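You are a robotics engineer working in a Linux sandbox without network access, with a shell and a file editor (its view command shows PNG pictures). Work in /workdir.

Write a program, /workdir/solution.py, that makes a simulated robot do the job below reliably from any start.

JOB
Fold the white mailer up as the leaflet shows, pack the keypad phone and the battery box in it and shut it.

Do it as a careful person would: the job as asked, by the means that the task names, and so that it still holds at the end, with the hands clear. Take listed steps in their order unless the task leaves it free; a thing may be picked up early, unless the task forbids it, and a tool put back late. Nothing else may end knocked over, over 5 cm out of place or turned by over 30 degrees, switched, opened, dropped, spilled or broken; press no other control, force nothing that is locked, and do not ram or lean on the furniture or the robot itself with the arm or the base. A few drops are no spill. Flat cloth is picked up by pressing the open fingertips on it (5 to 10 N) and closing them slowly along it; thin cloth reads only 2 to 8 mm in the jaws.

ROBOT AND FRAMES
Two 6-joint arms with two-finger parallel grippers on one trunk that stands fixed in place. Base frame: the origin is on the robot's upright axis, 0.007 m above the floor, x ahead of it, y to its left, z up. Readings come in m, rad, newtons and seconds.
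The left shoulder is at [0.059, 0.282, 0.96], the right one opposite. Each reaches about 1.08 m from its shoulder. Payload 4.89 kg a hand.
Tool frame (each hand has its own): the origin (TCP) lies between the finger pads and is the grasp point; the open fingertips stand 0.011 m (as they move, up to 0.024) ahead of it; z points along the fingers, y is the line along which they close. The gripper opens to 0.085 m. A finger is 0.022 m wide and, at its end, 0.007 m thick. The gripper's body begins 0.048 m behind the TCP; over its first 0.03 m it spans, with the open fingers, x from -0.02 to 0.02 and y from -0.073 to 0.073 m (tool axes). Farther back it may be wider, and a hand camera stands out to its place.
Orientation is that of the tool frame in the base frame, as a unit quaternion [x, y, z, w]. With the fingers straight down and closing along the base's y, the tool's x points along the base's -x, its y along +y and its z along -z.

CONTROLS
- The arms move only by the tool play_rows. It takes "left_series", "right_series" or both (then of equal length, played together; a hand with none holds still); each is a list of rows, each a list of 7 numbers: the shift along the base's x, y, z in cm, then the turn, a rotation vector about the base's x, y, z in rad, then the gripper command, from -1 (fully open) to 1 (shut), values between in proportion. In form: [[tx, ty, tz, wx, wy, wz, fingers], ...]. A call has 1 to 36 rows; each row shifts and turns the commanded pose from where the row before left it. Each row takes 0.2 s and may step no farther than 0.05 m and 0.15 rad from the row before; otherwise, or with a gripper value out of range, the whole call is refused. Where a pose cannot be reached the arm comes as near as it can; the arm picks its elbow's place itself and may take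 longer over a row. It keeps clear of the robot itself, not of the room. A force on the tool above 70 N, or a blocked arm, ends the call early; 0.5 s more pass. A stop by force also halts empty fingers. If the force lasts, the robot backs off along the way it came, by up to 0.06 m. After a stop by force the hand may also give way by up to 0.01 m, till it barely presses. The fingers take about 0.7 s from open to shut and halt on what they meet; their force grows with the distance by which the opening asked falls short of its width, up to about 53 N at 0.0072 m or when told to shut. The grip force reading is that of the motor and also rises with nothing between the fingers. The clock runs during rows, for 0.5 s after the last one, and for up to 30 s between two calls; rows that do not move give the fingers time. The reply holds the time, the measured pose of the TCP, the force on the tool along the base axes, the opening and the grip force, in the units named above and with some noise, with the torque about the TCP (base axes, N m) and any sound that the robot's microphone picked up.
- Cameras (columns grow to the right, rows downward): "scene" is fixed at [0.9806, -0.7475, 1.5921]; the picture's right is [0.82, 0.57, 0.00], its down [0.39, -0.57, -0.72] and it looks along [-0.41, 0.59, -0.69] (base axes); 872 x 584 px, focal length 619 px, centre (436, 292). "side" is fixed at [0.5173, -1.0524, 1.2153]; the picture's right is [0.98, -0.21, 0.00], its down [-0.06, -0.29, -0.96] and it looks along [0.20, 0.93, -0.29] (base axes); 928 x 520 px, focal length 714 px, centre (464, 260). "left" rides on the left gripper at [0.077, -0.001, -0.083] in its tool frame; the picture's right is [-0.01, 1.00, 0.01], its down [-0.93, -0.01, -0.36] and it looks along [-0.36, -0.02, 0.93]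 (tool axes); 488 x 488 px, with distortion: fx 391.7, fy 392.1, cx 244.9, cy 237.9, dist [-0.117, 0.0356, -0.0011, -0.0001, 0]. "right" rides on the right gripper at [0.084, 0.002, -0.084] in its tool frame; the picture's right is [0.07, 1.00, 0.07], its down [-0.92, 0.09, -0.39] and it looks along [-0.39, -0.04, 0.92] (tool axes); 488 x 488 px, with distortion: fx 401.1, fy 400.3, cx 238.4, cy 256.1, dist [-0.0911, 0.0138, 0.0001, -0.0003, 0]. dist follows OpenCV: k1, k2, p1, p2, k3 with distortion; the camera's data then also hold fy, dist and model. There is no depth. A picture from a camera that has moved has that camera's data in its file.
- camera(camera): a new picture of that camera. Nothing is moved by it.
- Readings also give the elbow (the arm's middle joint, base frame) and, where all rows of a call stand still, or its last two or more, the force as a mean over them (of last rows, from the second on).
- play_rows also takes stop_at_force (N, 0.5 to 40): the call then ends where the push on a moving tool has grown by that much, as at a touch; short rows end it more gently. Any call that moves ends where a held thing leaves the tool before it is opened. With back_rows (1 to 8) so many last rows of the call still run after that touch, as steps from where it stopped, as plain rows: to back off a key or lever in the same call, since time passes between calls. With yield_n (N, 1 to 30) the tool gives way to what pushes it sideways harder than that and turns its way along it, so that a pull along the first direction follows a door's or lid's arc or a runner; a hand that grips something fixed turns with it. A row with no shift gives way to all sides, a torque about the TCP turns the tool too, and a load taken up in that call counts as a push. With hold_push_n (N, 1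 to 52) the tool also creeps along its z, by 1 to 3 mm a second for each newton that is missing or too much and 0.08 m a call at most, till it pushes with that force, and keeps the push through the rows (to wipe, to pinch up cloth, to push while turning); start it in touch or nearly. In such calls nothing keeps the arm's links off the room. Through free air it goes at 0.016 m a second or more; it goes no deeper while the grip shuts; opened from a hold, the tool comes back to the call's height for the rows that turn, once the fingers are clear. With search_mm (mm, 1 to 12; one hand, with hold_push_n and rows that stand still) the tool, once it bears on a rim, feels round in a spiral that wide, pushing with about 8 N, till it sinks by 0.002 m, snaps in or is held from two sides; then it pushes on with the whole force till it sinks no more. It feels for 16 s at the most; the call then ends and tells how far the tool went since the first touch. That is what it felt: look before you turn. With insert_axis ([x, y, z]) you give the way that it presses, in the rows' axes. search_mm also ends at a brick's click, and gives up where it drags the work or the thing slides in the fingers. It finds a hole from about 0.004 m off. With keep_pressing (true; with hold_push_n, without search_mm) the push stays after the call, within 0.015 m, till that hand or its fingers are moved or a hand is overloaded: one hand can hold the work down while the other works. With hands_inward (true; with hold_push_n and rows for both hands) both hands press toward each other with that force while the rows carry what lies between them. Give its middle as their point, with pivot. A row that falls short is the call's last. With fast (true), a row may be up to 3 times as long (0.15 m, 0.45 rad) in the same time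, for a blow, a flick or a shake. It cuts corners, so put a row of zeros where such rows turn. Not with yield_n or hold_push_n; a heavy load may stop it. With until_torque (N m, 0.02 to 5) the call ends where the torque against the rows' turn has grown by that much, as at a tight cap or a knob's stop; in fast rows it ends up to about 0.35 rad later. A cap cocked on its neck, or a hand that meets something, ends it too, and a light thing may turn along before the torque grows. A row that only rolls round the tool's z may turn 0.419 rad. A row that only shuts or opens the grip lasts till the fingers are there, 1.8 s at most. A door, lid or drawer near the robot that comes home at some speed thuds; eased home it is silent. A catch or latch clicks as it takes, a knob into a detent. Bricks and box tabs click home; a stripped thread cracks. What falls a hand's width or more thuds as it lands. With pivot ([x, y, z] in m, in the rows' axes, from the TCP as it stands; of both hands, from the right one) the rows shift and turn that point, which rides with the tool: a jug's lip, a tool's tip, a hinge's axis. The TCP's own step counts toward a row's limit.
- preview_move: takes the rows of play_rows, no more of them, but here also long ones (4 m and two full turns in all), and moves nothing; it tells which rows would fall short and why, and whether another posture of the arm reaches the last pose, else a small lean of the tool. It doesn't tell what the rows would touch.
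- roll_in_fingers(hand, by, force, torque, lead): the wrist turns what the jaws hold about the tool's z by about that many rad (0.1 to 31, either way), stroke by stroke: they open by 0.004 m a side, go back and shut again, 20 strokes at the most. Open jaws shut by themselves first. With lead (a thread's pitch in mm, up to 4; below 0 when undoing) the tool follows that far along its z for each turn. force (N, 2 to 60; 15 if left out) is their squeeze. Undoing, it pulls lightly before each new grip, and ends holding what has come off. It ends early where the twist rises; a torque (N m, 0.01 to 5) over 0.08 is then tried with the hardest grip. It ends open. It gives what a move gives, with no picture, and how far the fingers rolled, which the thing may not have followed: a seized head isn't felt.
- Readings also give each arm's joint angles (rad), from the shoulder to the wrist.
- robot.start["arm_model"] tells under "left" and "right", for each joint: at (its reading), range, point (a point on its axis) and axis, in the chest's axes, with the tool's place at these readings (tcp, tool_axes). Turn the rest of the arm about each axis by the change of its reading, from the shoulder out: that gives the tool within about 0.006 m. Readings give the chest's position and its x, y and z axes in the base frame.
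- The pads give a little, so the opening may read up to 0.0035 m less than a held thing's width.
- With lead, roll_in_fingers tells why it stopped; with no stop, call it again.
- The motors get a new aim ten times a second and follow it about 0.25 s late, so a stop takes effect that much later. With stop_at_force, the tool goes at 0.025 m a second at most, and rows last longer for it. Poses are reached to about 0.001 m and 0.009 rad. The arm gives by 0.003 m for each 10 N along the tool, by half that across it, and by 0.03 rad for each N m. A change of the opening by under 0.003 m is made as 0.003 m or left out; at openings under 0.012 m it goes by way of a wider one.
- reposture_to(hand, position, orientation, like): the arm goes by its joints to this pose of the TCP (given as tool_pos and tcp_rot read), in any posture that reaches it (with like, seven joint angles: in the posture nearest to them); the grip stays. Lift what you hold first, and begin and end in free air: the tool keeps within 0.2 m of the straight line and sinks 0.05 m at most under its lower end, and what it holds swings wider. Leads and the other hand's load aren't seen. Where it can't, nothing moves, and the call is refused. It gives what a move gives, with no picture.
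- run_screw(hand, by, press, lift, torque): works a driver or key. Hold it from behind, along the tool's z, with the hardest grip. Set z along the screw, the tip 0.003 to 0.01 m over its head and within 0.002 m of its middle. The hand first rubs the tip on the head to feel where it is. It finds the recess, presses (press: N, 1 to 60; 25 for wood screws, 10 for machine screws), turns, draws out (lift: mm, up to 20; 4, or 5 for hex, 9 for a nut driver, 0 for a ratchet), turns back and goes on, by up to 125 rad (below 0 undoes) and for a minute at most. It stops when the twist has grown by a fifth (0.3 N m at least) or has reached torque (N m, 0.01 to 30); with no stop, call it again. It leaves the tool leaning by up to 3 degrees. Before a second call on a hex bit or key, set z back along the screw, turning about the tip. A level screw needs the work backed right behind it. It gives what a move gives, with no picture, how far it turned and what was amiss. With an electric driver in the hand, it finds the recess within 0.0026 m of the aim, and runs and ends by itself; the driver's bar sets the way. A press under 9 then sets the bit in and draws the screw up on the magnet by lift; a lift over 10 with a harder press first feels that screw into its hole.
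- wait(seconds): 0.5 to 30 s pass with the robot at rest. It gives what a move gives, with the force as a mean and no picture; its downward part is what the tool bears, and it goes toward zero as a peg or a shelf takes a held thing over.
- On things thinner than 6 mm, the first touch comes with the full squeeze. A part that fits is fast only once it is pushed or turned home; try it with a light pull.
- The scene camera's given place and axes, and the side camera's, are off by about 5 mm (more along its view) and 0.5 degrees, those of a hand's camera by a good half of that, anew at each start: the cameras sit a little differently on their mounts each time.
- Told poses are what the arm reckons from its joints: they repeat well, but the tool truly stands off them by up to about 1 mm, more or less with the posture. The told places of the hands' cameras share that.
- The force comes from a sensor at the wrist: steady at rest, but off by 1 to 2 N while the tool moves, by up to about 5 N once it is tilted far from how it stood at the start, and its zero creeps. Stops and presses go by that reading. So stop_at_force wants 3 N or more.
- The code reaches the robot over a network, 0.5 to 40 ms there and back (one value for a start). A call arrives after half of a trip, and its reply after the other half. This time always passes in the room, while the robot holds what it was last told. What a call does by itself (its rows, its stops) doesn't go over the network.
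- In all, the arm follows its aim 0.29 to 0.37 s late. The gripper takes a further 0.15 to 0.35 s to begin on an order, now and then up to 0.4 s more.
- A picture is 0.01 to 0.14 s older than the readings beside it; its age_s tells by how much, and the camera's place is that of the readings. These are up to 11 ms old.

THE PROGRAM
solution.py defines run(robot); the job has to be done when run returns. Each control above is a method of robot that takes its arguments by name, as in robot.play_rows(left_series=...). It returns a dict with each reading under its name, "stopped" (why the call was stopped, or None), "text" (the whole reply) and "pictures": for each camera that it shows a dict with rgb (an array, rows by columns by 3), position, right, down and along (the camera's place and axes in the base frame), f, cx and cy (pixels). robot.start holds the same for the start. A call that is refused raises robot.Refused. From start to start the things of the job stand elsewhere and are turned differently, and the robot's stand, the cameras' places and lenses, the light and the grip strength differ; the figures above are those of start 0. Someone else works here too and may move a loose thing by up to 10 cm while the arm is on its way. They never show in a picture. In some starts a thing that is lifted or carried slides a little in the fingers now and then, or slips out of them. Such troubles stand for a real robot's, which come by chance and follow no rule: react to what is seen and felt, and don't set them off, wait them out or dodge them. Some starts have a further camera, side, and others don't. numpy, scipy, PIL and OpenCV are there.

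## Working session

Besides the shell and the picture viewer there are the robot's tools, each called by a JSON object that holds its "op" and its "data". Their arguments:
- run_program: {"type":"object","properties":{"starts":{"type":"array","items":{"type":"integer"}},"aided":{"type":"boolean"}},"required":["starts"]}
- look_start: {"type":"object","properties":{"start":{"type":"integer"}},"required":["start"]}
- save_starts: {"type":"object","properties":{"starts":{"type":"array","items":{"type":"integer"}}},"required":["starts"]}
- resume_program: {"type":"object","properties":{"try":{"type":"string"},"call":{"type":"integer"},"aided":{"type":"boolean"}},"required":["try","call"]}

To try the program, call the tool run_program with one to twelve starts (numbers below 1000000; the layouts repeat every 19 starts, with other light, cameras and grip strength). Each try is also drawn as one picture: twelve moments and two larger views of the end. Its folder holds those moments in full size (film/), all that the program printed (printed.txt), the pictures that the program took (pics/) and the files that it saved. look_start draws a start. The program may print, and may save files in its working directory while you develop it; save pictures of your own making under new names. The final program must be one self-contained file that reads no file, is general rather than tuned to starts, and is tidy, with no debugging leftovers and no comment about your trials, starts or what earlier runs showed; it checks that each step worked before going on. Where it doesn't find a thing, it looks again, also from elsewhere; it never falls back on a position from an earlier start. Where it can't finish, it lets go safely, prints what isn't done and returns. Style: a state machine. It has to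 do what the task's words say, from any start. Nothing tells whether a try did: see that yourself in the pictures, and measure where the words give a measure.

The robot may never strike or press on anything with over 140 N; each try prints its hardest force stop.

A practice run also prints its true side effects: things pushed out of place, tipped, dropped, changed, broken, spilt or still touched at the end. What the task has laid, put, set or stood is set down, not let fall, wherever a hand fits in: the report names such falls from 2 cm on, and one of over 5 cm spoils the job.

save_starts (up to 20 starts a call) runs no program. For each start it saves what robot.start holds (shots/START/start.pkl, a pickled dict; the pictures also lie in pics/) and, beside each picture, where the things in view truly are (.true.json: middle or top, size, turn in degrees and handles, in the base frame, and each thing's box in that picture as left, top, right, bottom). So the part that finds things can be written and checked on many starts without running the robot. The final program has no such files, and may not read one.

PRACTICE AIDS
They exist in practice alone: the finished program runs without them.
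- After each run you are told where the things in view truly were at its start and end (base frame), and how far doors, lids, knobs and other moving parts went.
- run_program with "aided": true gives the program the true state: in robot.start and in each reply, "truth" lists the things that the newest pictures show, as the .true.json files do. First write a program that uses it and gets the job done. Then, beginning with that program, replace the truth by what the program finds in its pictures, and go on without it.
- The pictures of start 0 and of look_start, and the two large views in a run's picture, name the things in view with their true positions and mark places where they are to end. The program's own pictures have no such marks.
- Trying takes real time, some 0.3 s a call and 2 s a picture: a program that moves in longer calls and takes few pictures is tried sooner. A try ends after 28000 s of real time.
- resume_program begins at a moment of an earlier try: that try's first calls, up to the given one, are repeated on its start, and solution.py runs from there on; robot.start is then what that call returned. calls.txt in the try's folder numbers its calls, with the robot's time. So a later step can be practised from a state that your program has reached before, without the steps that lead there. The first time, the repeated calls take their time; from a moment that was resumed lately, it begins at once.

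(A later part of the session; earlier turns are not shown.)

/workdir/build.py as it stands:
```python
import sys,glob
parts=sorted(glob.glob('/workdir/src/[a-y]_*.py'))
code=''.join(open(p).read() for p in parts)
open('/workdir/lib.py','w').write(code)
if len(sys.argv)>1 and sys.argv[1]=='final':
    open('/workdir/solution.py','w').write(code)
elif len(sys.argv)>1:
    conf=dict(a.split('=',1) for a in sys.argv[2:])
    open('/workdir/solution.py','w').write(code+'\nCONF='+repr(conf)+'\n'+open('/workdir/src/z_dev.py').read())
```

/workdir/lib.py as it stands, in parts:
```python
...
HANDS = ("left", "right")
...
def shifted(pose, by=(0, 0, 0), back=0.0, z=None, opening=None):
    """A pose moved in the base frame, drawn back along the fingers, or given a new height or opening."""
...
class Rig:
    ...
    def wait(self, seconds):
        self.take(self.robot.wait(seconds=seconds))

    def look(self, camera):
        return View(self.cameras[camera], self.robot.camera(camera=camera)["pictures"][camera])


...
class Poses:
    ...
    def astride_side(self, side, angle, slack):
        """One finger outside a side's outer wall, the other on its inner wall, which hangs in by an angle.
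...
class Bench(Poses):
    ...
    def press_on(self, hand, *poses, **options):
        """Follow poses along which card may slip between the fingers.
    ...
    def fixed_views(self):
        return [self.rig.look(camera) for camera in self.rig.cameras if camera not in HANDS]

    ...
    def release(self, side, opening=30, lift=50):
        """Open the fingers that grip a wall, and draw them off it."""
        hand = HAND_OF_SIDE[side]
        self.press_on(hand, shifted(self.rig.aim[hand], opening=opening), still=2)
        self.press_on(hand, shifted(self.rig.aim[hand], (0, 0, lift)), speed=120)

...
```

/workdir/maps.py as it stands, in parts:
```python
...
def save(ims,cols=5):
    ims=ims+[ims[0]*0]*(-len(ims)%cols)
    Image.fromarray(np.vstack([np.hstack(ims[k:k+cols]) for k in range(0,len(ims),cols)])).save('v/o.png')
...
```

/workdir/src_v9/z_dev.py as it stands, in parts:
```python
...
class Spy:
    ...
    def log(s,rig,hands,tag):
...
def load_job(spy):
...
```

View /tmp/a.png

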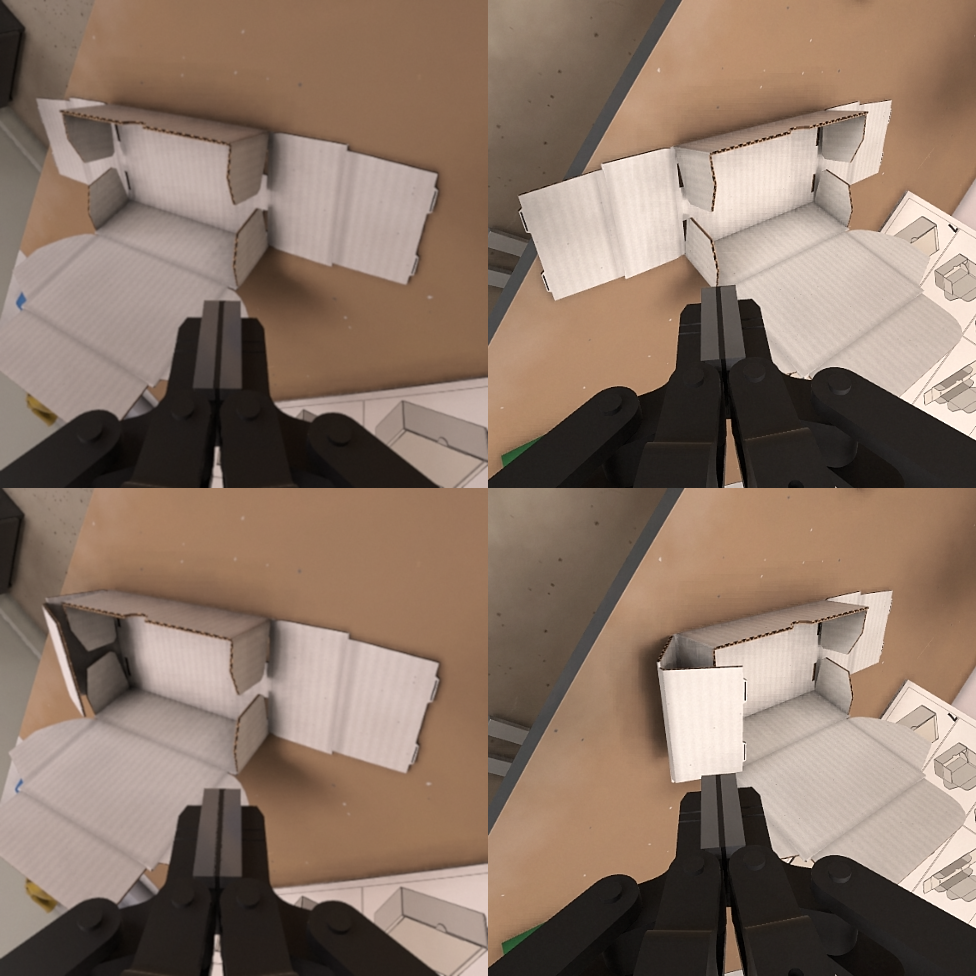

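```bash
cd /workdir && python3 -c "
from PIL import Image
import glob
d='runs/070_start104/pics/'
fs=[d+x for x in ['236_left.png','237_right.png','266_left.png','267_right.png','306_left.png','307_right.png']]
im=Image.new('RGB',(976,488*3))
for k,f in enumerate(fs): im.paste(Image.open(f),((k%2)*488,(k//2)*488))
im.save('/tmp/a.png')
"; sed -n 200,275p runs/070_start104/calls.txt | cut -c1-120 | tr '\n' ';'
```

```text
200 455.3 s play_rows;201 455.4 s camera;202 455.4 s camera;203 455.4 s camera;204 455.5 s camera;205 466.0 s play_rows;206 468.9 s play_rows;207 471.5 s play_rows;208 472.8 s play_rows;209 474.2 s play_rows;210 479.4 s play_rows;211 481.7 s play_rows;212 484.1 s play_rows;213 485.8 s play_rows;214 487.2 s play_rows;215 488.7 s play_rows;216 490.5 s play_rows;217 493.8 s play_rows;218 496.5 s play_rows;219 497.7 s play_rows;220 498.8 s play_rows;221 500.4 s play_rows;222 501.6 s play_rows;223 505.3 s play_rows;224 509.2 s play_rows;225 511.4 s play_rows;226 512.3 s play_rows;227 513.5 s play_rows;228 516.5 s play_rows;229 516.6 s camera;230 516.6 s camera;231 516.7 s camera;232 516.7 s camera;233 522.3 s play_rows;234 522.3 s camera;235 524.0 s play_rows;236 527.7 s play_rows;237 527.7 s camera;238 529.2 s play_rows;239 531.1 s play_rows;240 531.1 s camera;241 532.8 s play_rows;242 534.2 s play_rows;243 535.9 s play_rows;244 537.3 s play_rows;245 538.3 s play_rows;246 539.6 s play_rows;247 541.2 s play_rows;248 542.7 s play_rows;249 543.7 s play_rows;250 545.1 s play_rows;251 546.8 s play_rows;252 548.0 s play_rows;253 549.1 s play_rows;254 550.7 s play_rows;255 552.4 s play_rows;256 553.8 s play_rows;257 554.9 s play_rows;258 554.9 s camera;259 554.9 s camera;260 555.0 s camera;261 561.9 s play_rows;262 561.9 s camera;263 563.2 s play_rows;264 565.4 s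 play_rows;265 567.1 s play_rows;266 568.3 s play_rows;267 571.9 s play_rows;268 572.0 s camera;269 572.0 s camera;270 572.0 s camera;271 572.1 s camera;272 577.4 s play_rows;273 577.4 s camera;274 579.2 s play_rows;275 583.4 s play_rows;
```

View /tmp/a.png

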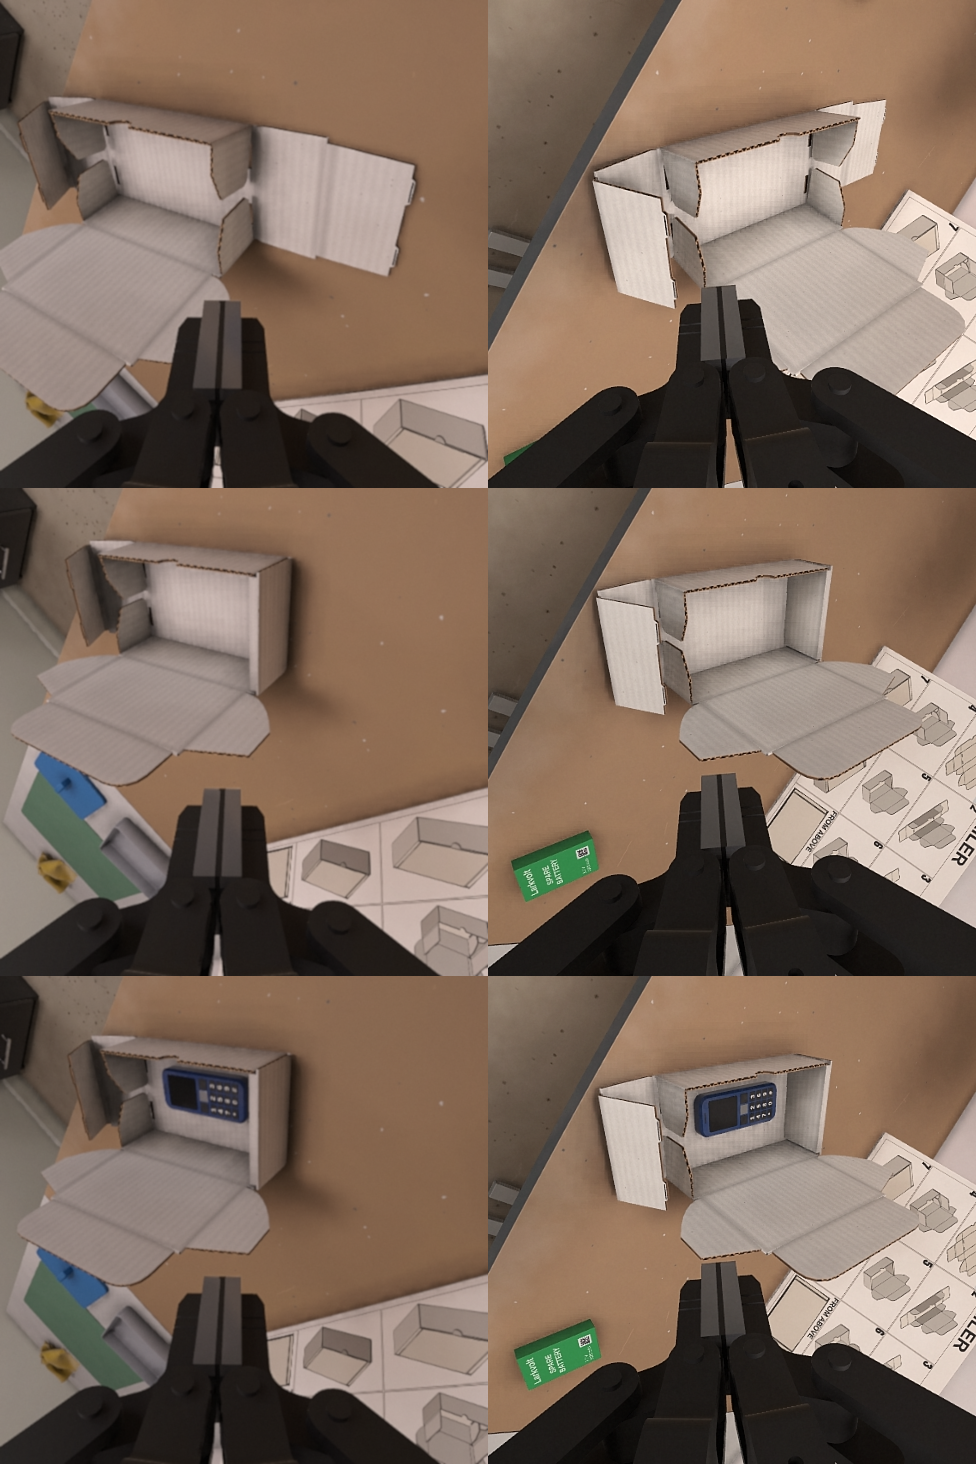

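```bash
cd /workdir
cp solution.py solution_v9.py; python3 build.py dev until=pack; cat sm ln lg
```

```text
#!/bin/bash
# summary of the last n runs (or named ones)
if [[ "$1" == *_* ]]; then L=$(for x in "$@"; do ls -d /workdir/runs/$x; done); else L=$(ls -d /workdir/runs/*|tail -${1:-1}); fi
for d in $L; do echo; echo "#### $(basename $d)"; grep -v '^#\|^  items\|^== check\|^begin\|^== plan' $d/log.txt | cut -c1-200 | tr '\n' ' ' | sed 's/== /\n/g; s/> obs sup/|/g; s/  */ /g; s/ [0-9.]*s err//g'; done
#!/bin/bash
# ./ln RUN FROM TO : log lines between call numbers
awk -v a=$2 -v b=$3 '/^#/{n=substr($1,2)+0} n>=a&&n<=b' /workdir/runs/$1/log.txt | cut -c1-${4:-260}
#!/bin/bash
for d in $(ls -d /workdir/runs/*|tail -${1:-1}); do echo $d $(cd $d; ls s*.pkl 2>/dev/null| sed 's/.pkl//'); grep -v '^  *[~^]*$' $d/log.txt; done
```

{"op": "run_program", "data": {"starts": [104], "aided": true}}

```text
start 104: the program ran to its end; ended at 454 s after 205 calls; force stops 0; side effects: none; picture: runs/071_start104/film.png
truly, at the start (base frame, m): white mailer middle [0.593, 0.061, 0.743], turned -72.0 degrees; keypad phone middle [0.413, 0.19, 0.749], turned -54.0 degrees; white mailer inside top [0.597, 0.062, 0.744], turned -72.0 degrees; battery box middle [0.822, -0.224, 0.749], turned 171.0 degrees; white mailer left inner wall middle [0.536, 0.24, 0.743], turned to 0.0 degrees (shut 90.0, open 0.0); white mailer left wall top middle [0.546, 0.209, 0.743], turned to 0.0 degrees (shut 90.0, open 0.0); white mailer right inner wall middle [0.651, -0.118, 0.743], turned to 0.0 degrees (shut 90.0, open 0.0); white mailer left outer wall middle [0.556, 0.178, 0.743], turned to -0.0 degrees (shut 90.0, open 0.0); white mailer left back ear middle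 [0.637, 0.194, 0.743], turned to 0.0 degrees (shut 90.0, open 0.0); white mailer right wall top middle [0.641, -0.088, 0.743], turned to 0.0 degrees (shut 90.0, open 0.0); white mailer right front ear middle [0.55, -0.073, 0.743], turned to -0.0 degrees (shut 90.0, open 0.0); white mailer left front ear middle [0.48, 0.144, 0.743], turned to -0.0 degrees (shut 90.0, open 0.0); white mailer right outer wall middle [0.631, -0.056, 0.743], turned to -0.0 degrees (shut 90.0, open 0.0); white mailer left lid wing middle [0.72, 0.21, 0.743], turned to 0.0 degrees (shut 90.0, open 0.0); white mailer right back ear middle [0.706, -0.022, 0.743], turned to 0.0 degrees (shut 90.0, open 0.0); white mailer back wall middle [0.673, 0.086, 0.743], turned to -0.0 degrees (shut 90.0, open 0.0)
truly, at the end (base frame, m): white mailer middle [0.613, 0.065, 0.743], turned -96.0 degrees; keypad phone middle [0.413, 0.19, 0.749], turned -54.0 degrees; white mailer inside top [0.617, 0.065, 0.744], turned -96.0 degrees; battery box middle [0.822, -0.224, 0.749], turned 171.0 degrees; white mailer right lid wing middle [0.674, -0.045, 0.852], turned to 1.4 degrees (shut 90.0, open 0.0); white mailer left lid wing middle [0.695, 0.161, 0.852], turned to 0.2 degrees (shut 90.0, open 0.0); white mailer right wall top middle [0.604, -0.025, 0.801], turned to 93.1 degrees (shut 90.0, open 0.0); white mailer left wall top middle [0.621, 0.155, 0.802], turned to 91.9 degrees (shut 90.0, open 0.0); white mailer tuck flap middle [0.71, 0.055, 0.925], turned to 1.1 degrees (shut 90.0, open 0.0); white mailer right outer wall middle [0.603, -0.028, 0.772], turned to 89.5 degrees (shut 90.0, open 0.0); white mailer left outer wall middle [0.622, 0.158, 0.772], turned to 89.5 degrees (shut 90.0, open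 0.0); white mailer right inner wall middle [0.604, -0.021, 0.772], turned to 86.2 degrees (shut 90.0, open 0.0); white mailer left inner wall middle [0.621, 0.151, 0.772], turned to 87.4 degrees (shut 90.0, open 0.0); white mailer right back ear middle [0.634, -0.028, 0.771], turned to 89.5 degrees (shut 90.0, open 0.0); white mailer left back ear middle [0.652, 0.152, 0.771], turned to 89.5 degrees (shut 90.0, open 0.0); white mailer lid middle [0.684, 0.058, 0.851], turned to -18.7 degrees (shut 90.0, open 0.0)
truly, parts that move: white mailer left inner wall turns from 90 (shut) to 0 (open) degrees: 0 at the start, 0 to 100.4 on the way, 87.4 at the end; white mailer left wall top turns from 90 (shut) to 0 (open) degrees: 0 at the start, 0 to 99 on the way, 91.9 at the end; white mailer right inner wall turns from 90 (shut) to 0 (open) degrees: 0 at the start, 0 to 113.3 on the way, 86.2 at the end; white mailer left outer wall turns from 90 (shut) to 0 (open) degrees: -0 at the start, -0.1 to 90.5 on the way, 89.5 at the end; white mailer left back ear turns from 90 (shut) to 0 (open) degrees: 0 at the start, -20.3 to 158.8 on the way, 89.5 at the end; white mailer right wall top turns from 90 (shut) to 0 (open) degrees: 0 at the start, 0 to 94.3 on the way, 93.1 at the end; white mailer right front ear turns from 90 (shut) to 0 (open) degrees: -0 at the start, -19.2 to 164.9 on the way, 89.5 at the end; white mailer left front ear turns from 90 (shut) to 0 (open) degrees: -0 at the start, -19.2 to 163.2 on the way, 89.5 at the end
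```

```bash
cd /workdir && ./sm | tail -8; ./ln 071_start104 140 205 230; ls runs/071_start104/s*.pkl | tr '\n' ' '; sed -n 140,170p runs/070_start104/calls.txt | tr '\n' ';'
```

```text
lift_front 51 | 0.99 [-0.3 -0.9] 0.3 | 0.98 [ 0.1 -0.7] 0.4 F=32/32 
raise_back 70 | 0.97 [-0.1 -0.6] 0.3 F=32/32 B=27/26 
fold_front 84 | 0.94 [ 0.2 -1. ] -0.4 F=84/84 
fold_back 93 | 0.90 [-0.1 -0.9] -0.6 F=84/84 B=85/84 
fold_ears 110 | 0.92 [-0.3 -0.6] -0.6 F=80/80 B=80/79 lfe=95/94 lbe=91/92 
fold_ears 129 | 0.95 [-0.3 -0.6] -0.6 F=79/79 B=79/78 rfe=94/95 rbe=91/92 
roll_side 148 | 0.92 [0.3 0. ] -0.3 L=-22/-19 ro=90/90 
roll_side 177 | 0.91 [ 0.2 -0.8] 0.3 L=-19/-19 lo=90/90 real 527 05:37:20 #140 t322 wait lF(2,0,32)
#141 t324 fold_ears lF(1,0,31) R(118,-29,9) e(-1,0,0) F(-3,2,0) rfe=95
#142 t325 fold_ears lF(1,0,31) R(178,-30,38) e(-2,-1,-1) F(-3,2,0)
#143 t326 let_go L(-38,-7,18) e(0,0,-1) F(1,1,0)
#144 t331 step_aside L(-179,-70,200) e(1,0,0) F(0,1,0) R(178,-70,200) e(-2,0,0) F(-4,2,0)
> obs sup 0.95 3.8s err [-0.3 -0.6] -0.6 F=79/79 B=79/78 rfe=94/95 rbe=91/92
== check 148
== roll_side 148
#149 t339 grip_front L(-45,-61,75) e(0,0,0) F(0,0,0) w32 rF(-3,2,1)
#150 t343 grip_front L(-45,-54,29) e(0,0,-1) F(0,0,0) w3 rF(-3,3,0) box(-2,0,2 -0/0) F=90 B=78 L=1
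#151 t345 square_back_wall R(178,114,121) e(-2,0,-1) F(-3,3,1)
#152 t349 square_back_wall R(107,54,123) e(-1,0,1) F(-3,4,2) box(-1,-1,2 -0/1) F=91 B=92 L=3 rw=4
#153 t350 square_back_wall R(188,114,122) e(-2,0,0) F(-3,3,1) box(-2,0,2 -0/0) F=90 B=84 L=1 rw=1
#154 t354 roll_side L(-45,-42,56) e(0,0,-1) F(0,0,0) w3 R(204,-84,10) e(-1,-1,0) F(-3,-1,-1) box(-1,3,16 -0/15) B=80
#155 t355 roll_side R(203,-48,10) e(-2,0,0) F(-3,-1,-2) box(-1,2,16 -0/15)
#156 t356 roll_side L(-44,-53,30) e(1,1,0) F(1,2,1) w3 rF(-4,-3,-3) box(-2,1,2 1/0) ro=8 rt=3 ri=2
#157 t361 roll_side R(46,10,77) e(-1,0,1) F(-2,-1,1) box(-2,0,2 -0/0) rbe=93 ro=91 rt=58 ri=24
#158 t364 roll_side R(72,11,73) e(-1,-1,0) F(-4,-1,0) w56 box(-1,0,2 -0/0) B=80 rbe=92 ro=86 rt=70 ri=20
#159 t366 roll_side R(75,12,29) e(-1,0,1) F(-1,0,3) w38 box(-2,0,2 -0/0) L=1 rbe=95 ro=90 rt=71 ri=70
#160 t368 roll_side R(81,12,26) e(0,0,0) F(-1,0,3) w26 box(-2,-1,2 -0/0) B=80 rbe=93 rt=69 ri=88
#161 t370 roll_side R(84,12,27) e(-1,0,-1) F(0,0,-2) w20 box(-2,0,2 -0/0) rfe=91 rbe=90 ro=89 rt=65 ri=100
#162 t371 roll_side R(88,12,29) e(0,0,-1) F(0,1,-3) w13 box(-2,0,3 -0/1) F=91 rfe=90 rt=66 ri=108
#163 t372 roll_side R(89,12,32) e(0,0,-1) F(-1,0,-5) w9 box(-2,0,5 -0/2) B=81 ro=90 ri=113
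#164 t376 roll_side R(88,14,13) e(-2,2,23) F(6,-1,45) w10 box(-3,0,2 1/0) F=90 B=82 rt=70 ri=110
#165 t378 release L(-45,-54,30) e(0,0,0) F(1,0,1) w30 rF(5,-1,44) B=82 rt=76 ri=104
#166 t379 release L(-45,-54,80) e(0,0,0) F(0,0,0) w30 rF(5,0,43) rt=80 ri=100 heard: click, click
#167 t382 bend_lid_back L(-19,-13,139) e(1,0,0) F(-1,0,1) rF(4,-1,42) B=88 rt=86 ri=95
#168 t387 bend_lid_back L(-20,110,120) e(0,0,0) F(-2,-1,2) rF(4,-1,41) box(-4,0,2 1/0) B=84 L=-40 rbe=89 rt=87 ri=93
#169 t390 bend_lid_back L(-179,-70,200) e(1,0,0) F(0,1,0) rF(4,-1,41) B=87 L=-20 rt=90 ri=91
#170 t391 roll_side R(88,12,11) e(-2,0,0) F(-4,0,-1) w9 box(-2,-2,2 1/1)
#171 t393 release R(89,12,10) e(-1,0,-1) F(-3,-1,-1) w30 box(-2,-2,2 1/0) B=88 ro=90 rt=88
#172 t394 release R(89,12,81) e(-1,0,0) F(-3,-1,-2) w30
#173 t397 step_aside L(-180,-69,199) e(0,1,-1) F(0,0,0) R(178,-70,199) e(-2,0,-1) F(-3,2,1)
> obs sup 0.92 2.8s err [0.3 0. ] -0.3 L=-22/-19 ro=90/90
== check 177
== roll_side 177
#178 t403 grip_front R(43,-50,74) e(-2,0,-1) F(-1,1,0) w32 box(0,0,2 0/0)
#179 t406 grip_front R(44,-54,29) e(-1,0,-1) F(-1,0,0) w3 box(0,-1,2 0/0)
#180 t410 roll_side L(-205,-83,10) e(0,0,0) F(-1,0,1) R(44,-42,56) e(-1,0,-1) F(0,0,0) w3 box(0,2,16 0/15)
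#181 t411 roll_side L(-205,-48,10) e(0,0,0) F(-1,-1,1)
#182 t413 roll_side R(44,-53,30) e(-1,1,0) F(-1,2,2) w3 box(1,1,3 -1/1) lo=8 lt=3 li=2
#183 t418 roll_side L(-48,10,77) e(0,0,0) F(-2,0,3) box(0,0,2 -1/0) lo=90 lt=68 li=13
#184 t420 roll_side L(-73,12,72) e(0,0,0) F(0,-1,2) w56 box(0,0,2 0/0) lo=86 lt=79 li=10
#185 t423 roll_side L(-76,13,29) e(0,1,0) F(-1,0,4) w39 box(0,-1,2 0/0) lo=90 lt=99 li=40
#186 t424 roll_side L(-82,13,26) e(-1,1,0) F(-2,-1,3) w26 box(0,0,2 -1/0) li=57
#187 t425 roll_side L(-85,12,28) e(0,0,0) F(0,0,1) w23 box(-1,-1,2 0/0) lfe=89 lbe=89 lo=89 lt=97 li=64
#188 t427 roll_side L(-88,13,30) e(-1,1,0) F(-2,0,0) w14 box(0,0,2 0/0) lo=90 lt=79 li=100
#189 t428 roll_side L(-90,13,31) e(0,1,-1) F(-3,-1,1) w10 box(0,0,3 0/0) B=89 lt=80 heard: click, click
#190 t431 roll_side L(-90,14,10) e(0,2,20) F(-3,-2,45) w10 box(1,-1,2 -1/0) lt=90 li=90
#191 t434 release lF(-4,-3,47) R(44,-54,29) e(-1,0,-1) F(-1,0,0) w30 lt=93 li=87
#192 t435 release lF(-3,1,48) R(44,-54,79) e(-1,0,-1) F(-1,0,0) w30
#193 t436 roll_side L(-89,13,10) e(0,1,-1) F(1,0,1) w10 box(1,-2,2 -1/0)
#194 t438 release L(-89,12,10) e(0,0,-1) F(0,0,0) w30 box(1,-1,2 -1/0) lt=92
#195 t439 release L(-90,13,80) e(0,1,-1) F(0,0,1) w30 L=-19
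#196 t442 step_aside L(-200,-39,270) e(0,1,0) F(0,0,0) R(198,-40,269) e(-2,0,-1) F(-4,2,0)
#197 t446 bear_down R(86,-8,96) e(-1,0,-1) F(0,0,0)
#198 t448 bear_down R(86,-8,61) e(-2,0,8) F(2,-5,20) rbe=90 ro=90 rt=94 ri=86
#199 t449 bear_down R(86,-8,61) e(-2,1,9) F(-1,-2,21)
#200 t451 let_go R(85,-8,72) e(-1,0,-1) F(0,0,-1) ro=90 rt=93
#201 t454 step_aside R(200,-40,269) e(0,0,-1) F(-3,1,0)
> obs sup 0.91 2.7s err [ 0.2 -0.8] 0.3 L=-19/-19 lo=90/90
== check 205
real 527 05:37:20
runs/071_start104/s017_plan.pkl runs/071_start104/s017_slide_blank.pkl runs/071_start104/s032_measure.pkl runs/071_start104/s032_plan.pkl runs/071_start104/s051_lift_front.pkl runs/071_start104/s070_check.pkl runs/071_start104/s070_raise_back.pkl runs/071_start104/s084_check.pkl runs/071_start104/s084_fold_front.pkl runs/071_start104/s093_check.pkl runs/071_start104/s093_fold_back.pkl runs/071_start104/s110_check.pkl runs/071_start104/s110_fold_ears.pkl runs/071_start104/s129_check.pkl runs/071_start104/s129_fold_ears.pkl runs/071_start104/s148_check.pkl runs/071_start104/s148_roll_side.pkl runs/071_start104/s177_check.pkl runs/071_start104/s177_roll_side.pkl runs/071_start104/s205_check.pkl runs/071_start104/s205_pack.pkl 140 322.7 s wait;141 324.8 s play_rows;142 326.0 s play_rows;143 327.4 s play_rows;144 332.1 s play_rows;145 332.2 s camera;146 332.2 s camera;147 332.2 s camera;148 332.3 s camera;149 340.2 s play_rows;150 343.2 s play_rows;151 345.4 s play_rows;152 348.9 s play_rows;153 350.7 s play_rows;154 353.8 s play_rows;155 355.0 s play_rows;156 356.4 s play_rows;157 361.7 s play_rows;158 363.9 s play_rows;159 367.0 s play_rows;160 368.9 s play_rows;161 370.5 s play_rows;162 371.4 s play_rows;163 372.6 s play_rows;164 373.9 s play_rows;165 375.9 s play_rows;166 377.5 s play_rows;167 379.6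 s play_rows;168 384.4 s play_rows;169 387.9 s play_rows;170 387.9 s camera;
```

```bash
cd /workdir && cat > exp.py <<'E'
def experiment(spy):
    job=load_job(spy); rig=job.rig; side=1; hand='right'
    rig.aim['left'][6]=0; rig.aim['right'][6]=6
    spy.log(rig,HANDS,'at')
    print(spy.start['text'])
    job.fixed_views(); rig.look('left'); rig.look('right')
    pinch=shifted(job.astride_side(side,90,0),opening=6)
    job.press_on(hand, shifted(pinch, z=job.box.origin[2] - 10), speed=20, still=2)
    job.release(-side)
    rig.wait(3)
E
python3 build.py dev load=071_start104:148 n=163 exp=exp.py
```

```text
(no output)
```

{"op": "resume_program", "data": {"try": "070_start104", "call": 163, "aided": true}}

```text
start 104: the program ran to its end; ended at 376 s after 5 calls; force stops 1, the hardest at 75 N; side effects: mailer front is still touched; mailer right side is still touched; mailer right roll is still touched; mailer right inner is still touched; picture: runs/072_start104/film.png
truly, at the start (base frame, m): white mailer middle [0.593, 0.061, 0.743], turned -72.0 degrees; keypad phone middle [0.413, 0.19, 0.749], turned -54.0 degrees; white mailer inside top [0.597, 0.062, 0.744], turned -72.0 degrees; battery box middle [0.822, -0.224, 0.749], turned 171.0 degrees; white mailer left inner wall middle [0.536, 0.24, 0.743], turned to 0.0 degrees (shut 90.0, open 0.0); white mailer left wall top middle [0.546, 0.209, 0.743], turned to 0.0 degrees (shut 90.0, open 0.0); white mailer right inner wall middle [0.651, -0.118, 0.743], turned to 0.0 degrees (shut 90.0, open 0.0); white mailer left outer wall middle [0.556, 0.178, 0.743], turned to -0.0 degrees (shut 90.0, open 0.0); white mailer left back ear middle [0.637, 0.194, 0.743],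 turned to 0.0 degrees (shut 90.0, open 0.0); white mailer right wall top middle [0.641, -0.088, 0.743], turned to 0.0 degrees (shut 90.0, open 0.0); white mailer right front ear middle [0.55, -0.073, 0.743], turned to -0.0 degrees (shut 90.0, open 0.0); white mailer left front ear middle [0.48, 0.144, 0.743], turned to -0.0 degrees (shut 90.0, open 0.0); white mailer right outer wall middle [0.631, -0.056, 0.743], turned to -0.0 degrees (shut 90.0, open 0.0); white mailer left lid wing middle [0.72, 0.21, 0.743], turned to 0.0 degrees (shut 90.0, open 0.0); white mailer right back ear middle [0.706, -0.022, 0.743], turned to 0.0 degrees (shut 90.0, open 0.0); white mailer back wall middle [0.673, 0.086, 0.743], turned to -0.0 degrees (shut 90.0, open 0.0)
truly, at the end (base frame, m): white mailer middle [0.612, 0.071, 0.743], turned -94.0 degrees; keypad phone middle [0.413, 0.19, 0.749], turned -54.0 degrees; white mailer inside top [0.616, 0.07, 0.744], turned -94.0 degrees; battery box middle [0.822, -0.224, 0.749], turned 171.0 degrees; white mailer right outer wall middle [0.605, -0.022, 0.772], turned to 90.2 degrees (shut 90.0, open 0.0); white mailer right inner wall middle [0.606, -0.016, 0.776], turned to 114.2 degrees (shut 90.0, open 0.0); white mailer right back ear middle [0.64, -0.022, 0.774], turned to 89.7 degrees (shut 90.0, open 0.0); white mailer right wall top middle [0.605, -0.019, 0.803], turned to 65.7 degrees (shut 90.0, open 0.0); white mailer right front ear middle [0.576, -0.017, 0.77], turned to 89.7 degrees (shut 90.0, open 0.0); white mailer front wall middle [0.559, 0.075, 0.772], turned to 91.0 degrees (shut 90.0, open 0.0); white mailer left front ear middle [0.589, 0.161, 0.77], turned to 94.3 degrees (shut 90.0, open 0.0); white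 mailer left back ear middle [0.654, 0.157, 0.774], turned to 92.1 degrees (shut 90.0, open 0.0); white mailer right lid wing middle [0.673, -0.038, 0.854], turned to 1.4 degrees (shut 90.0, open 0.0); white mailer left outer wall middle [0.622, 0.193, 0.743], turned to 0.2 degrees (shut 90.0, open 0.0); white mailer back wall middle [0.67, 0.066, 0.772], turned to 81.5 degrees (shut 90.0, open 0.0); white mailer left wall top middle [0.624, 0.226, 0.743], turned to 0.9 degrees (shut 90.0, open 0.0)
truly, parts that move: white mailer left inner wall turns from 90 (shut) to 0 (open) degrees: 0 at the start, 0 to 0 on the way, 0 at the end; white mailer left wall top turns from 90 (shut) to 0 (open) degrees: 0 at the start, 0 to 0.9 on the way, 0.9 at the end; white mailer right inner wall turns from 90 (shut) to 0 (open) degrees: 0 at the start, 0 to 119 on the way, 114.2 at the end; white mailer left outer wall turns from 90 (shut) to 0 (open) degrees: -0 at the start, -0.1 to 2.4 on the way, 0.2 at the end; white mailer left back ear turns from 90 (shut) to 0 (open) degrees: 0 at the start, -21 to 159.7 on the way, 92.1 at the end; white mailer right wall top turns from 90 (shut) to 0 (open) degrees: 0 at the start, 0 to 74.8 on the way, 65.7 at the end; white mailer right front ear turns from 90 (shut) to 0 (open) degrees: -0 at the start, -21.5 to 163.9 on the way, 89.7 at the end; white mailer left front ear turns from 90 (shut) to 0 (open) degrees: -0 at the start, -21.5 to 163.5 on the way, 94.3 at the end
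```

```bash
cd /workdir && cat runs/072_start104/log.txt | cut -c1-300; ls runs/072_start104/pics | grep png; python3 -c "
from PIL import Image
import glob
fs=sorted(glob.glob('runs/072_start104/pics/*left.png'))[-1:]+sorted(glob.glob('runs/072_start104/pics/*right.png'))[-1:]
im=Image.new('RGB',(1400,700))
for k,f in enumerate(fs): im.paste(Image.open(f).resize((700,700)),((k%2)*700,0))
im.save('/tmp/a.png')
"; for r in runs/06[34]_start*; do echo $r; awk '/^== roll_side/{c++; on=1} /^== check/{on=0} on&&c==1' $r/log.txt | grep -A1 'roll_side.*[RL](-\?[89][0-9],1[0-9],3[0-9]) .* w\(8\|9\|10\|11\|12\|7\)\b' | head -2 | cut -c1-170; done
```

```text
begin 06:07:52
#163 t373 at L(-48,-58,29) e(0,0,0) F(-15,-6,2) w3 R(94,17,41) e(0,1,-1) F(14,7,19) w38 box(-5,-3,2 1/0) F=91 B=81 L=1 lfe=94 rfe=90 lbe=92 rbe=90 ro=90 rt=61 ri=119 rw=1
t: 372.6
left_tool_pos: [0.5634, 0.1216, 0.7937]
left_tcp_rot: [0.731, 0.675, -0.078, 0.064]
left_wrist_force: [-4.5, 15.9, 1.7]
left_mean force: [-4.39, 15.74, 1.62]
left_torque: [-0.04, 0.29, -0.06]
left_width: 0.0029
left_grasp_force: 53.7
left_joint angles: [0.216, 0.501, 0.0, 1.955, 2.473, 1.368, -1.431]
left_elbow: [0.258, 0.369, 1.3331]
right_tool_pos: [0.6092, -0.0308, 0.8018]
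right_tcp_rot: [0.039, 0.951, -0.007, 0.308]
right_wrist_force: [5.8, -14.8, 18.8]
right_mean force: [5.96, -14.48, 18.93]
right_torque: [-0.03, -0.21, 0.05]
right_width: 0.0385
right_grasp_force: 37.9
right_joint angles: [0.536, 0.696, 0.0, 1.923, 3.156, 1.908, 0.525]
right_elbow: [0.2909, -0.2751, 1.286]
right joints allow a turn about the tool's z of: [2.443, -3.491]
chest position: [-0.0001, -0.0, 0.9601]
chest axes: [[1.0, 0.0, 0.0004], [0.0, 1.0, 0.0], [-0.0004, 0.0, 1.0]]
#168 t376 experiment lF(0,-2,4) R(94,18,9) e(0,0,0) F(-1,-2,3) w48 box(-7,-4,2 2/0) B=82 lt=1 rt=66 ri=114 stopped in row 16 (right hand): the force on the tool passed its limit at 75 N (the readings are from after the stop); the commanded pose is now the measured on
press_on:1107 < experiment:8 < run:1984 Trouble('a hand did not get through: stopped in row 16 (right hand): the force on the tool passed its limit at 75 N (the readings are from after the stop); the commanded pose is now the measured one')
real 13 06:08:05
198_scene.png
199_side.png
200_left.png
201_right.png
runs/063_start1
#179 t418 roll_side R(90,12,31) e(0,0,-1) F(1,1,-4) w10 box(0,1,6 -0/2) rbe=90 rt=69 ri=111
#180 t421 roll_side R(89,14,13) e(-1,2,23) F(0,-1,47) w10 box(-1,0,1 1/0) F=90 B=82 rt=73 ri=107
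runs/063_start10
#209 t466 roll_side lF(2,1,4) R(90,13,32) e(0,1,0) F(-4,1,-3) w9 rbe=90 ro=90 ri=111
#210 t469 roll_side R(89,13,11) e(-1,1,21) F(5,-1,41) w10 box(-1,0,1 -0/0) F=90 B=82 rt=78 ri=102
runs/063_start11
#200 t441 roll_side R(90,12,32) e(0,0,-1) F(0,1,-5) w10 box(0,1,4 -0/1) rbe=90 ro=90 ri=113
#201 t444 roll_side R(89,13,11) e(-1,1,21) F(8,-1,43) w10 box(-1,1,2 1/0) F=90 B=82 rt=73 ri=107
runs/063_start12
runs/063_start13
#165 t394 roll_side R(89,13,32) e(0,1,-1) F(-2,-1,-4) w9 box(0,1,5 -0/2) F=91 rbe=90 rt=69 ri=111
#166 t397 roll_side R(89,14,13) e(-1,2,23) F(2,-3,49) w10 box(-1,0,1 1/0) F=90 B=82 rt=76 ri=104
runs/063_start15
#181 t422 roll_side R(89,12,31) e(0,0,-1) F(-2,-1,1) w9 box(0,1,5 -0/2) B=82 ro=90 rt=69 ri=111
#182 t425 roll_side R(88,13,10) e(-1,1,20) F(2,-4,50) w10 box(-2,-1,2 -0/0) F=90 B=83 rt=80 ri=100 heard: click, click
runs/063_start17
#206 t469 roll_side lF(4,0,5) R(90,12,31) e(0,0,-1) F(-4,-1,-4) w9 box(0,0,5 -0/1) rt=67 ri=113
#207 t472 roll_side R(88,13,12) e(-2,1,22) F(0,-2,50) w10 box(-2,0,2 -0/0) B=82 rt=73 ri=107
runs/063_start18
#167 t401 roll_side lF(1,0,4) R(90,12,31) e(0,0,-1) F(0,-2,-6) w9 box(0,1,6 -0/2) ro=90 ri=113
#168 t405 roll_side R(89,14,13) e(-1,2,23) F(7,-3,43) w10 box(-2,-1,3 -0/0) F=90 B=82 rt=70 ri=110
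runs/063_start3
#288 t617 roll_side L(-90,12,31) e(0,0,-1) F(3,-1,-3) w9 rF(-2,-1,4) box(0,1,6 0/2) B=81 li=114
#289 t621 roll_side L(-89,12,11) e(1,0,21) F(-5,-1,50) w10 box(1,1,2 -1/0) F=90 B=82 lt=73 li=107
runs/063_start4
#178 t404 roll_side R(89,12,31) e(-1,0,-1) F(-4,0,-4) w10 box(0,1,4 -0/1) B=79 rbe=90 ro=90 rt=55 ri=123
#179 t407 roll_side R(89,12,13) e(-1,0,23) F(6,-2,46) w9 box(-1,-1,1 -0/0) B=80 rt=58 ri=121
runs/063_start6
#163 t374 roll_side L(-90,12,31) e(0,0,-2) F(4,0,0) w9 lbe=90 lo=90 li=114
#164 t377 roll_side L(-89,13,11) e(1,1,21) F(-1,-3,50) w10 box(0,1,1 -0/0) B=82 lt=73 li=107
runs/063_start9
#164 t370 roll_side lF(-1,2,5) R(90,12,32) e(0,0,-1) F(-1,-1,-4) w9 box(1,1,5 -0/2) ri=114
#165 t374 roll_side R(89,13,12) e(-1,1,22) F(2,-6,44) w10 box(-1,0,2 -0/0) F=90 B=82 rt=73 ri=107
runs/064_start19
#235 t502 roll_side R(88,12,31) e(0,0,0) F(2,1,-3) w12 box(-1,0,5 0/2) F=92 B=80 rbe=90 lo=1 ro=90 rt=65 ri=111
#236 t503 roll_side R(89,12,32) e(-1,0,-1) F(0,0,-4) w9 rt=64 ri=116
runs/064_start20
#192 t446 roll_side R(88,13,30) e(0,1,-1) F(-3,0,-2) w12 box(-1,0,2 0/1) rbe=90 lo=0 ro=90 ri=106
#193 t447 roll_side R(89,13,31) e(-1,1,-1) F(-5,0,-6) w9 box(0,0,3 0/1) B=81 ri=110
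runs/064_start22
#300 t625 roll_side L(-90,12,31) e(0,0,-1) F(2,1,-6) w10 rF(-4,1,4) box(0,2,5 -0/1) B=77 lfe=90 lbe=90 lo=90 lt=54 li=124
#301 t628 roll_side L(-87,12,13) e(3,0,23) F(-13,3,57) w12 rF(2,2,-5) box(2,1,2 -0/0) B=79 lt=53
runs/064_start24
#245 t564 roll_side L(-90,12,32) e(0,0,-1) F(1,-1,0) w10 lt=54
#246 t567 roll_side L(-89,13,13) e(1,1,23) F(-10,-3,49) w9 box(1,1,2 -0/0) B=80 lfe=90 lt=59 li=120
runs/064_start25
#210 t523 roll_side L(-90,12,31) e(0,0,-1) F(1,-1,-5) w11 rF(-1,1,4) box(-1,2,4 -0/1) lfe=90 lbe=90 lo=90 lt=53 li=124
#211 t527 roll_side L(-89,13,13) e(1,1,23) F(2,-4,54) w11 rF(-4,2,-4) box(1,1,1 -0/0) B=79 lt=54
runs/064_start26
#240 t527 roll_side L(-90,13,31) e(0,1,-1) F(3,0,-4) w9 box(0,0,4 0/2) lbe=90 li=112
#241 t530 roll_side L(-89,14,12) e(1,2,22) F(-1,-3,46) w10 box(2,-1,1 -1/0) F=90 B=82 lt=74 li=106
runs/064_start27
#211 t478 roll_side R(88,13,32) e(0,0,0) F(-2,0,-1) w9 ro=90 ri=112 stopped in row 3 (right hand): the held thing left the tool; the commanded pose is now the measured on
#212 t480 roll_side R(90,12,33) e(0,0,0) F(-3,1,-1) w9 box(0,0,4 -0/1) B=81
runs/064_start29
#224 t499 roll_side R(90,12,32) e(0,0,-1) F(0,2,-1) w10 box(0,-1,4 -0/1) rbe=90 ro=90 rt=68 ri=112
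#225 t502 roll_side R(89,13,11) e(-1,1,21) F(7,0,44) w10 box(-1,-1,2 -0/0) B=82 rt=75 ri=105
runs/064_start31
#212 t479 roll_side R(90,12,32) e(0,0,-1) F(0,1,-3) w10 box(0,1,5 0/1) F=91 rbe=90 ri=110
#213 t482 roll_side R(89,14,12) e(-1,2,22) F(3,-1,47) w9 box(-1,0,1 0/0) F=90 B=82 rt=78 ri=102
runs/064_start32
#164 t389 roll_side lF(2,0,4) R(90,12,32) e(0,0,-1) F(0,0,-6) w9 box(1,1,6 0/2) B=81 rt=63 ri=117
#165 t392 roll_side R(89,14,12) e(-1,2,22) F(2,0,47) w10 box(-1,0,1 0/0) F=90 B=82 rt=70 ri=110
runs/064_start35
#164 t402 roll_side R(90,12,32) e(0,0,-1) F(-1,0,-3) w9 box(0,1,3 -0/1) rbe=90 lo=1 ro=90 rt=68 ri=112
#165 t405 roll_side R(89,13,12) e(-1,1,22) F(10,-1,43) w10 box(-1,0,2 -0/0) B=82 rt=72 ri=108
runs/064_start36
#209 t503 roll_side R(90,12,32) e(0,0,-1) F(-2,-1,-4) w10 box(1,0,4 0/2) rbe=90 rt=69 ri=111
#210 t507 roll_side R(89,12,10) e(-1,0,20) F(3,-2,46) w10 box(-1,0,1 0/0) F=90 B=82 rt=78 ri=102
```

View /tmp/a.png

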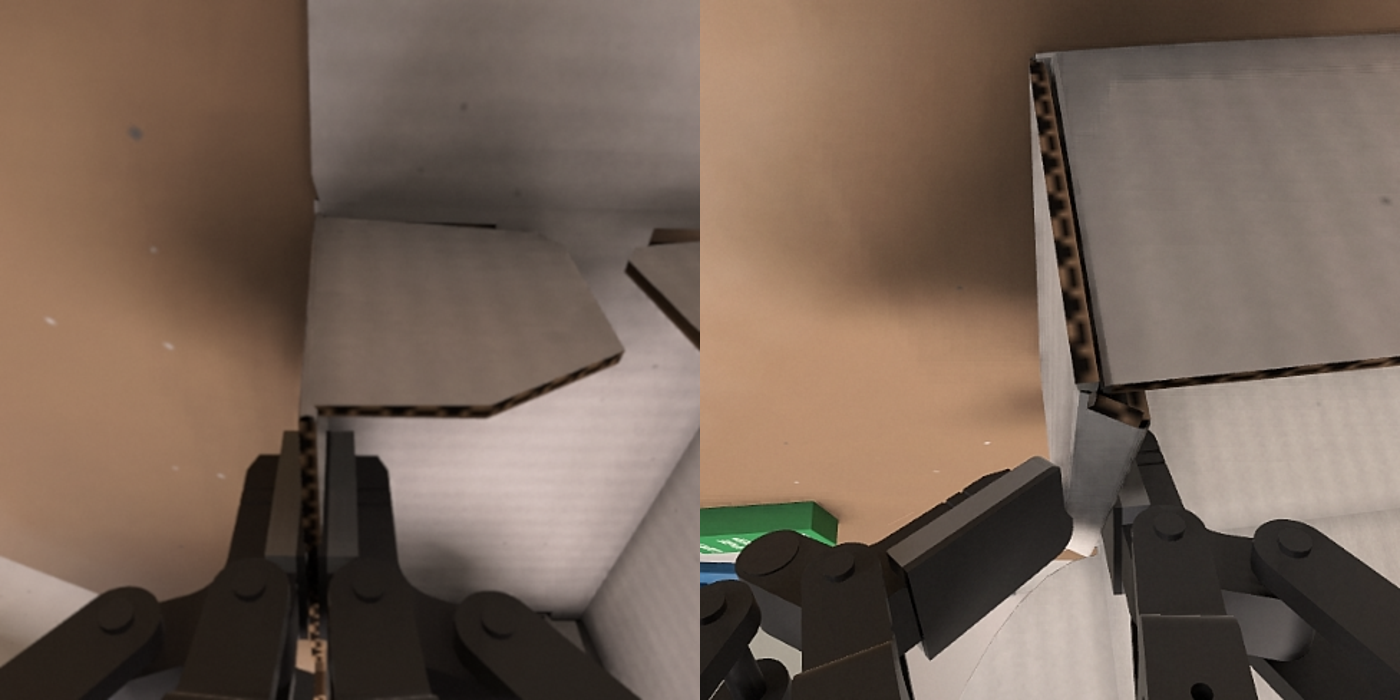

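```bash
cd /workdir
cat > exp.py <<'E'
def experiment(spy):
    job=load_job(spy); rig=job.rig; side=1; hand='right'
    rig.aim['left'][6]=0
    spy.log(rig,HANDS,'at')
    print([l for l in spy.start['text'].split('\n') if 'right' in l or 'stop' in l])
    job.fixed_views(); rig.look('left'); rig.look('right')
E
python3 build.py dev load=071_start104:148 n=159 exp=exp.py
```

```text
(no output)
```

{"op": "resume_program", "data": {"try": "070_start104", "call": 159, "aided": true}}

```text
start 104: the program ran to its end; ended at 367 s after 4 calls; force stops 0; side effects: mailer front is still touched; mailer right side is still touched; mailer right roll is still touched; mailer right inner is still touched; picture: runs/073_start104/film.png
truly, at the start (base frame, m): white mailer middle [0.593, 0.061, 0.743], turned -72.0 degrees; keypad phone middle [0.413, 0.19, 0.749], turned -54.0 degrees; white mailer inside top [0.597, 0.062, 0.744], turned -72.0 degrees; battery box middle [0.822, -0.224, 0.749], turned 171.0 degrees; white mailer left inner wall middle [0.536, 0.24, 0.743], turned to 0.0 degrees (shut 90.0, open 0.0); white mailer left wall top middle [0.546, 0.209, 0.743], turned to 0.0 degrees (shut 90.0, open 0.0); white mailer right inner wall middle [0.651, -0.118, 0.743], turned to 0.0 degrees (shut 90.0, open 0.0); white mailer left outer wall middle [0.556, 0.178, 0.743], turned to -0.0 degrees (shut 90.0, open 0.0); white mailer left back ear middle [0.637, 0.194, 0.743], turned to 0.0 degrees (shut 90.0, open 0.0); white mailer right wall top middle [0.641, -0.088, 0.743], turned to 0.0 degrees (shut 90.0, open 0.0); white mailer right front ear middle [0.55, -0.073, 0.743], turned to -0.0 degrees (shut 90.0, open 0.0);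 white mailer left front ear middle [0.48, 0.144, 0.743], turned to -0.0 degrees (shut 90.0, open 0.0); white mailer right outer wall middle [0.631, -0.056, 0.743], turned to -0.0 degrees (shut 90.0, open 0.0); white mailer left lid wing middle [0.72, 0.21, 0.743], turned to 0.0 degrees (shut 90.0, open 0.0); white mailer right back ear middle [0.706, -0.022, 0.743], turned to 0.0 degrees (shut 90.0, open 0.0); white mailer back wall middle [0.673, 0.086, 0.743], turned to -0.0 degrees (shut 90.0, open 0.0)
truly, at the end (base frame, m): white mailer middle [0.614, 0.068, 0.743], turned -95.0 degrees; keypad phone middle [0.413, 0.19, 0.749], turned -54.0 degrees; white mailer inside top [0.618, 0.067, 0.744], turned -95.0 degrees; battery box middle [0.822, -0.224, 0.749], turned 171.0 degrees; white mailer right wall top middle [0.606, -0.02, 0.803], turned to 71.5 degrees (shut 90.0, open 0.0); white mailer right inner wall middle [0.609, 0.01, 0.793], turned to 37.9 degrees (shut 90.0, open 0.0); white mailer right outer wall middle [0.606, -0.025, 0.772], turned to 91.5 degrees (shut 90.0, open 0.0); white mailer left front ear middle [0.591, 0.158, 0.771], turned to 94.3 degrees (shut 90.0, open 0.0); white mailer front wall middle [0.56, 0.072, 0.772], turned to 90.0 degrees (shut 90.0, open 0.0); white mailer right back ear middle [0.642, -0.021, 0.774], turned to 98.5 degrees (shut 90.0, open 0.0); white mailer right front ear middle [0.573, -0.005, 0.771], turned to 126.5 degrees (shut 90.0, open 0.0); white mailer right lid wing middle [0.677, -0.042, 0.853], turned to 1.4 degrees (shut 90.0, open 0.0); white mailer left back ear middle [0.656, 0.153, 0.774], turned to 92.1 degrees (shut 90.0, open 0.0); white mailer left outer wall middle [0.624, 0.19, 0.743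], turned to 0.2 degrees (shut 90.0, open 0.0); white mailer back wall middle [0.672, 0.063, 0.772], turned to 80.1 degrees (shut 90.0, open 0.0); white mailer lid middle [0.686, 0.062, 0.853], turned to 0.9 degrees (shut 90.0, open 0.0)
truly, parts that move: white mailer left inner wall turns from 90 (shut) to 0 (open) degrees: 0 at the start, 0 to 0 on the way, 0 at the end; white mailer left wall top turns from 90 (shut) to 0 (open) degrees: 0 at the start, 0 to 0.9 on the way, 0.9 at the end; white mailer right inner wall turns from 90 (shut) to 0 (open) degrees: 0 at the start, 0 to 37.9 on the way, 37.9 at the end; white mailer left outer wall turns from 90 (shut) to 0 (open) degrees: -0 at the start, -0.1 to 2.4 on the way, 0.2 at the end; white mailer left back ear turns from 90 (shut) to 0 (open) degrees: 0 at the start, -21 to 159.7 on the way, 92.1 at the end; white mailer right wall top turns from 90 (shut) to 0 (open) degrees: 0 at the start, 0 to 74.8 on the way, 71.5 at the end; white mailer right front ear turns from 90 (shut) to 0 (open) degrees: -0 at the start, -21.5 to 163.9 on the way, 126.5 at the end; white mailer left front ear turns from 90 (shut) to 0 (open) degrees: -0 at the start, -21.5 to 163.5 on the way, 94.3 at the end
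```

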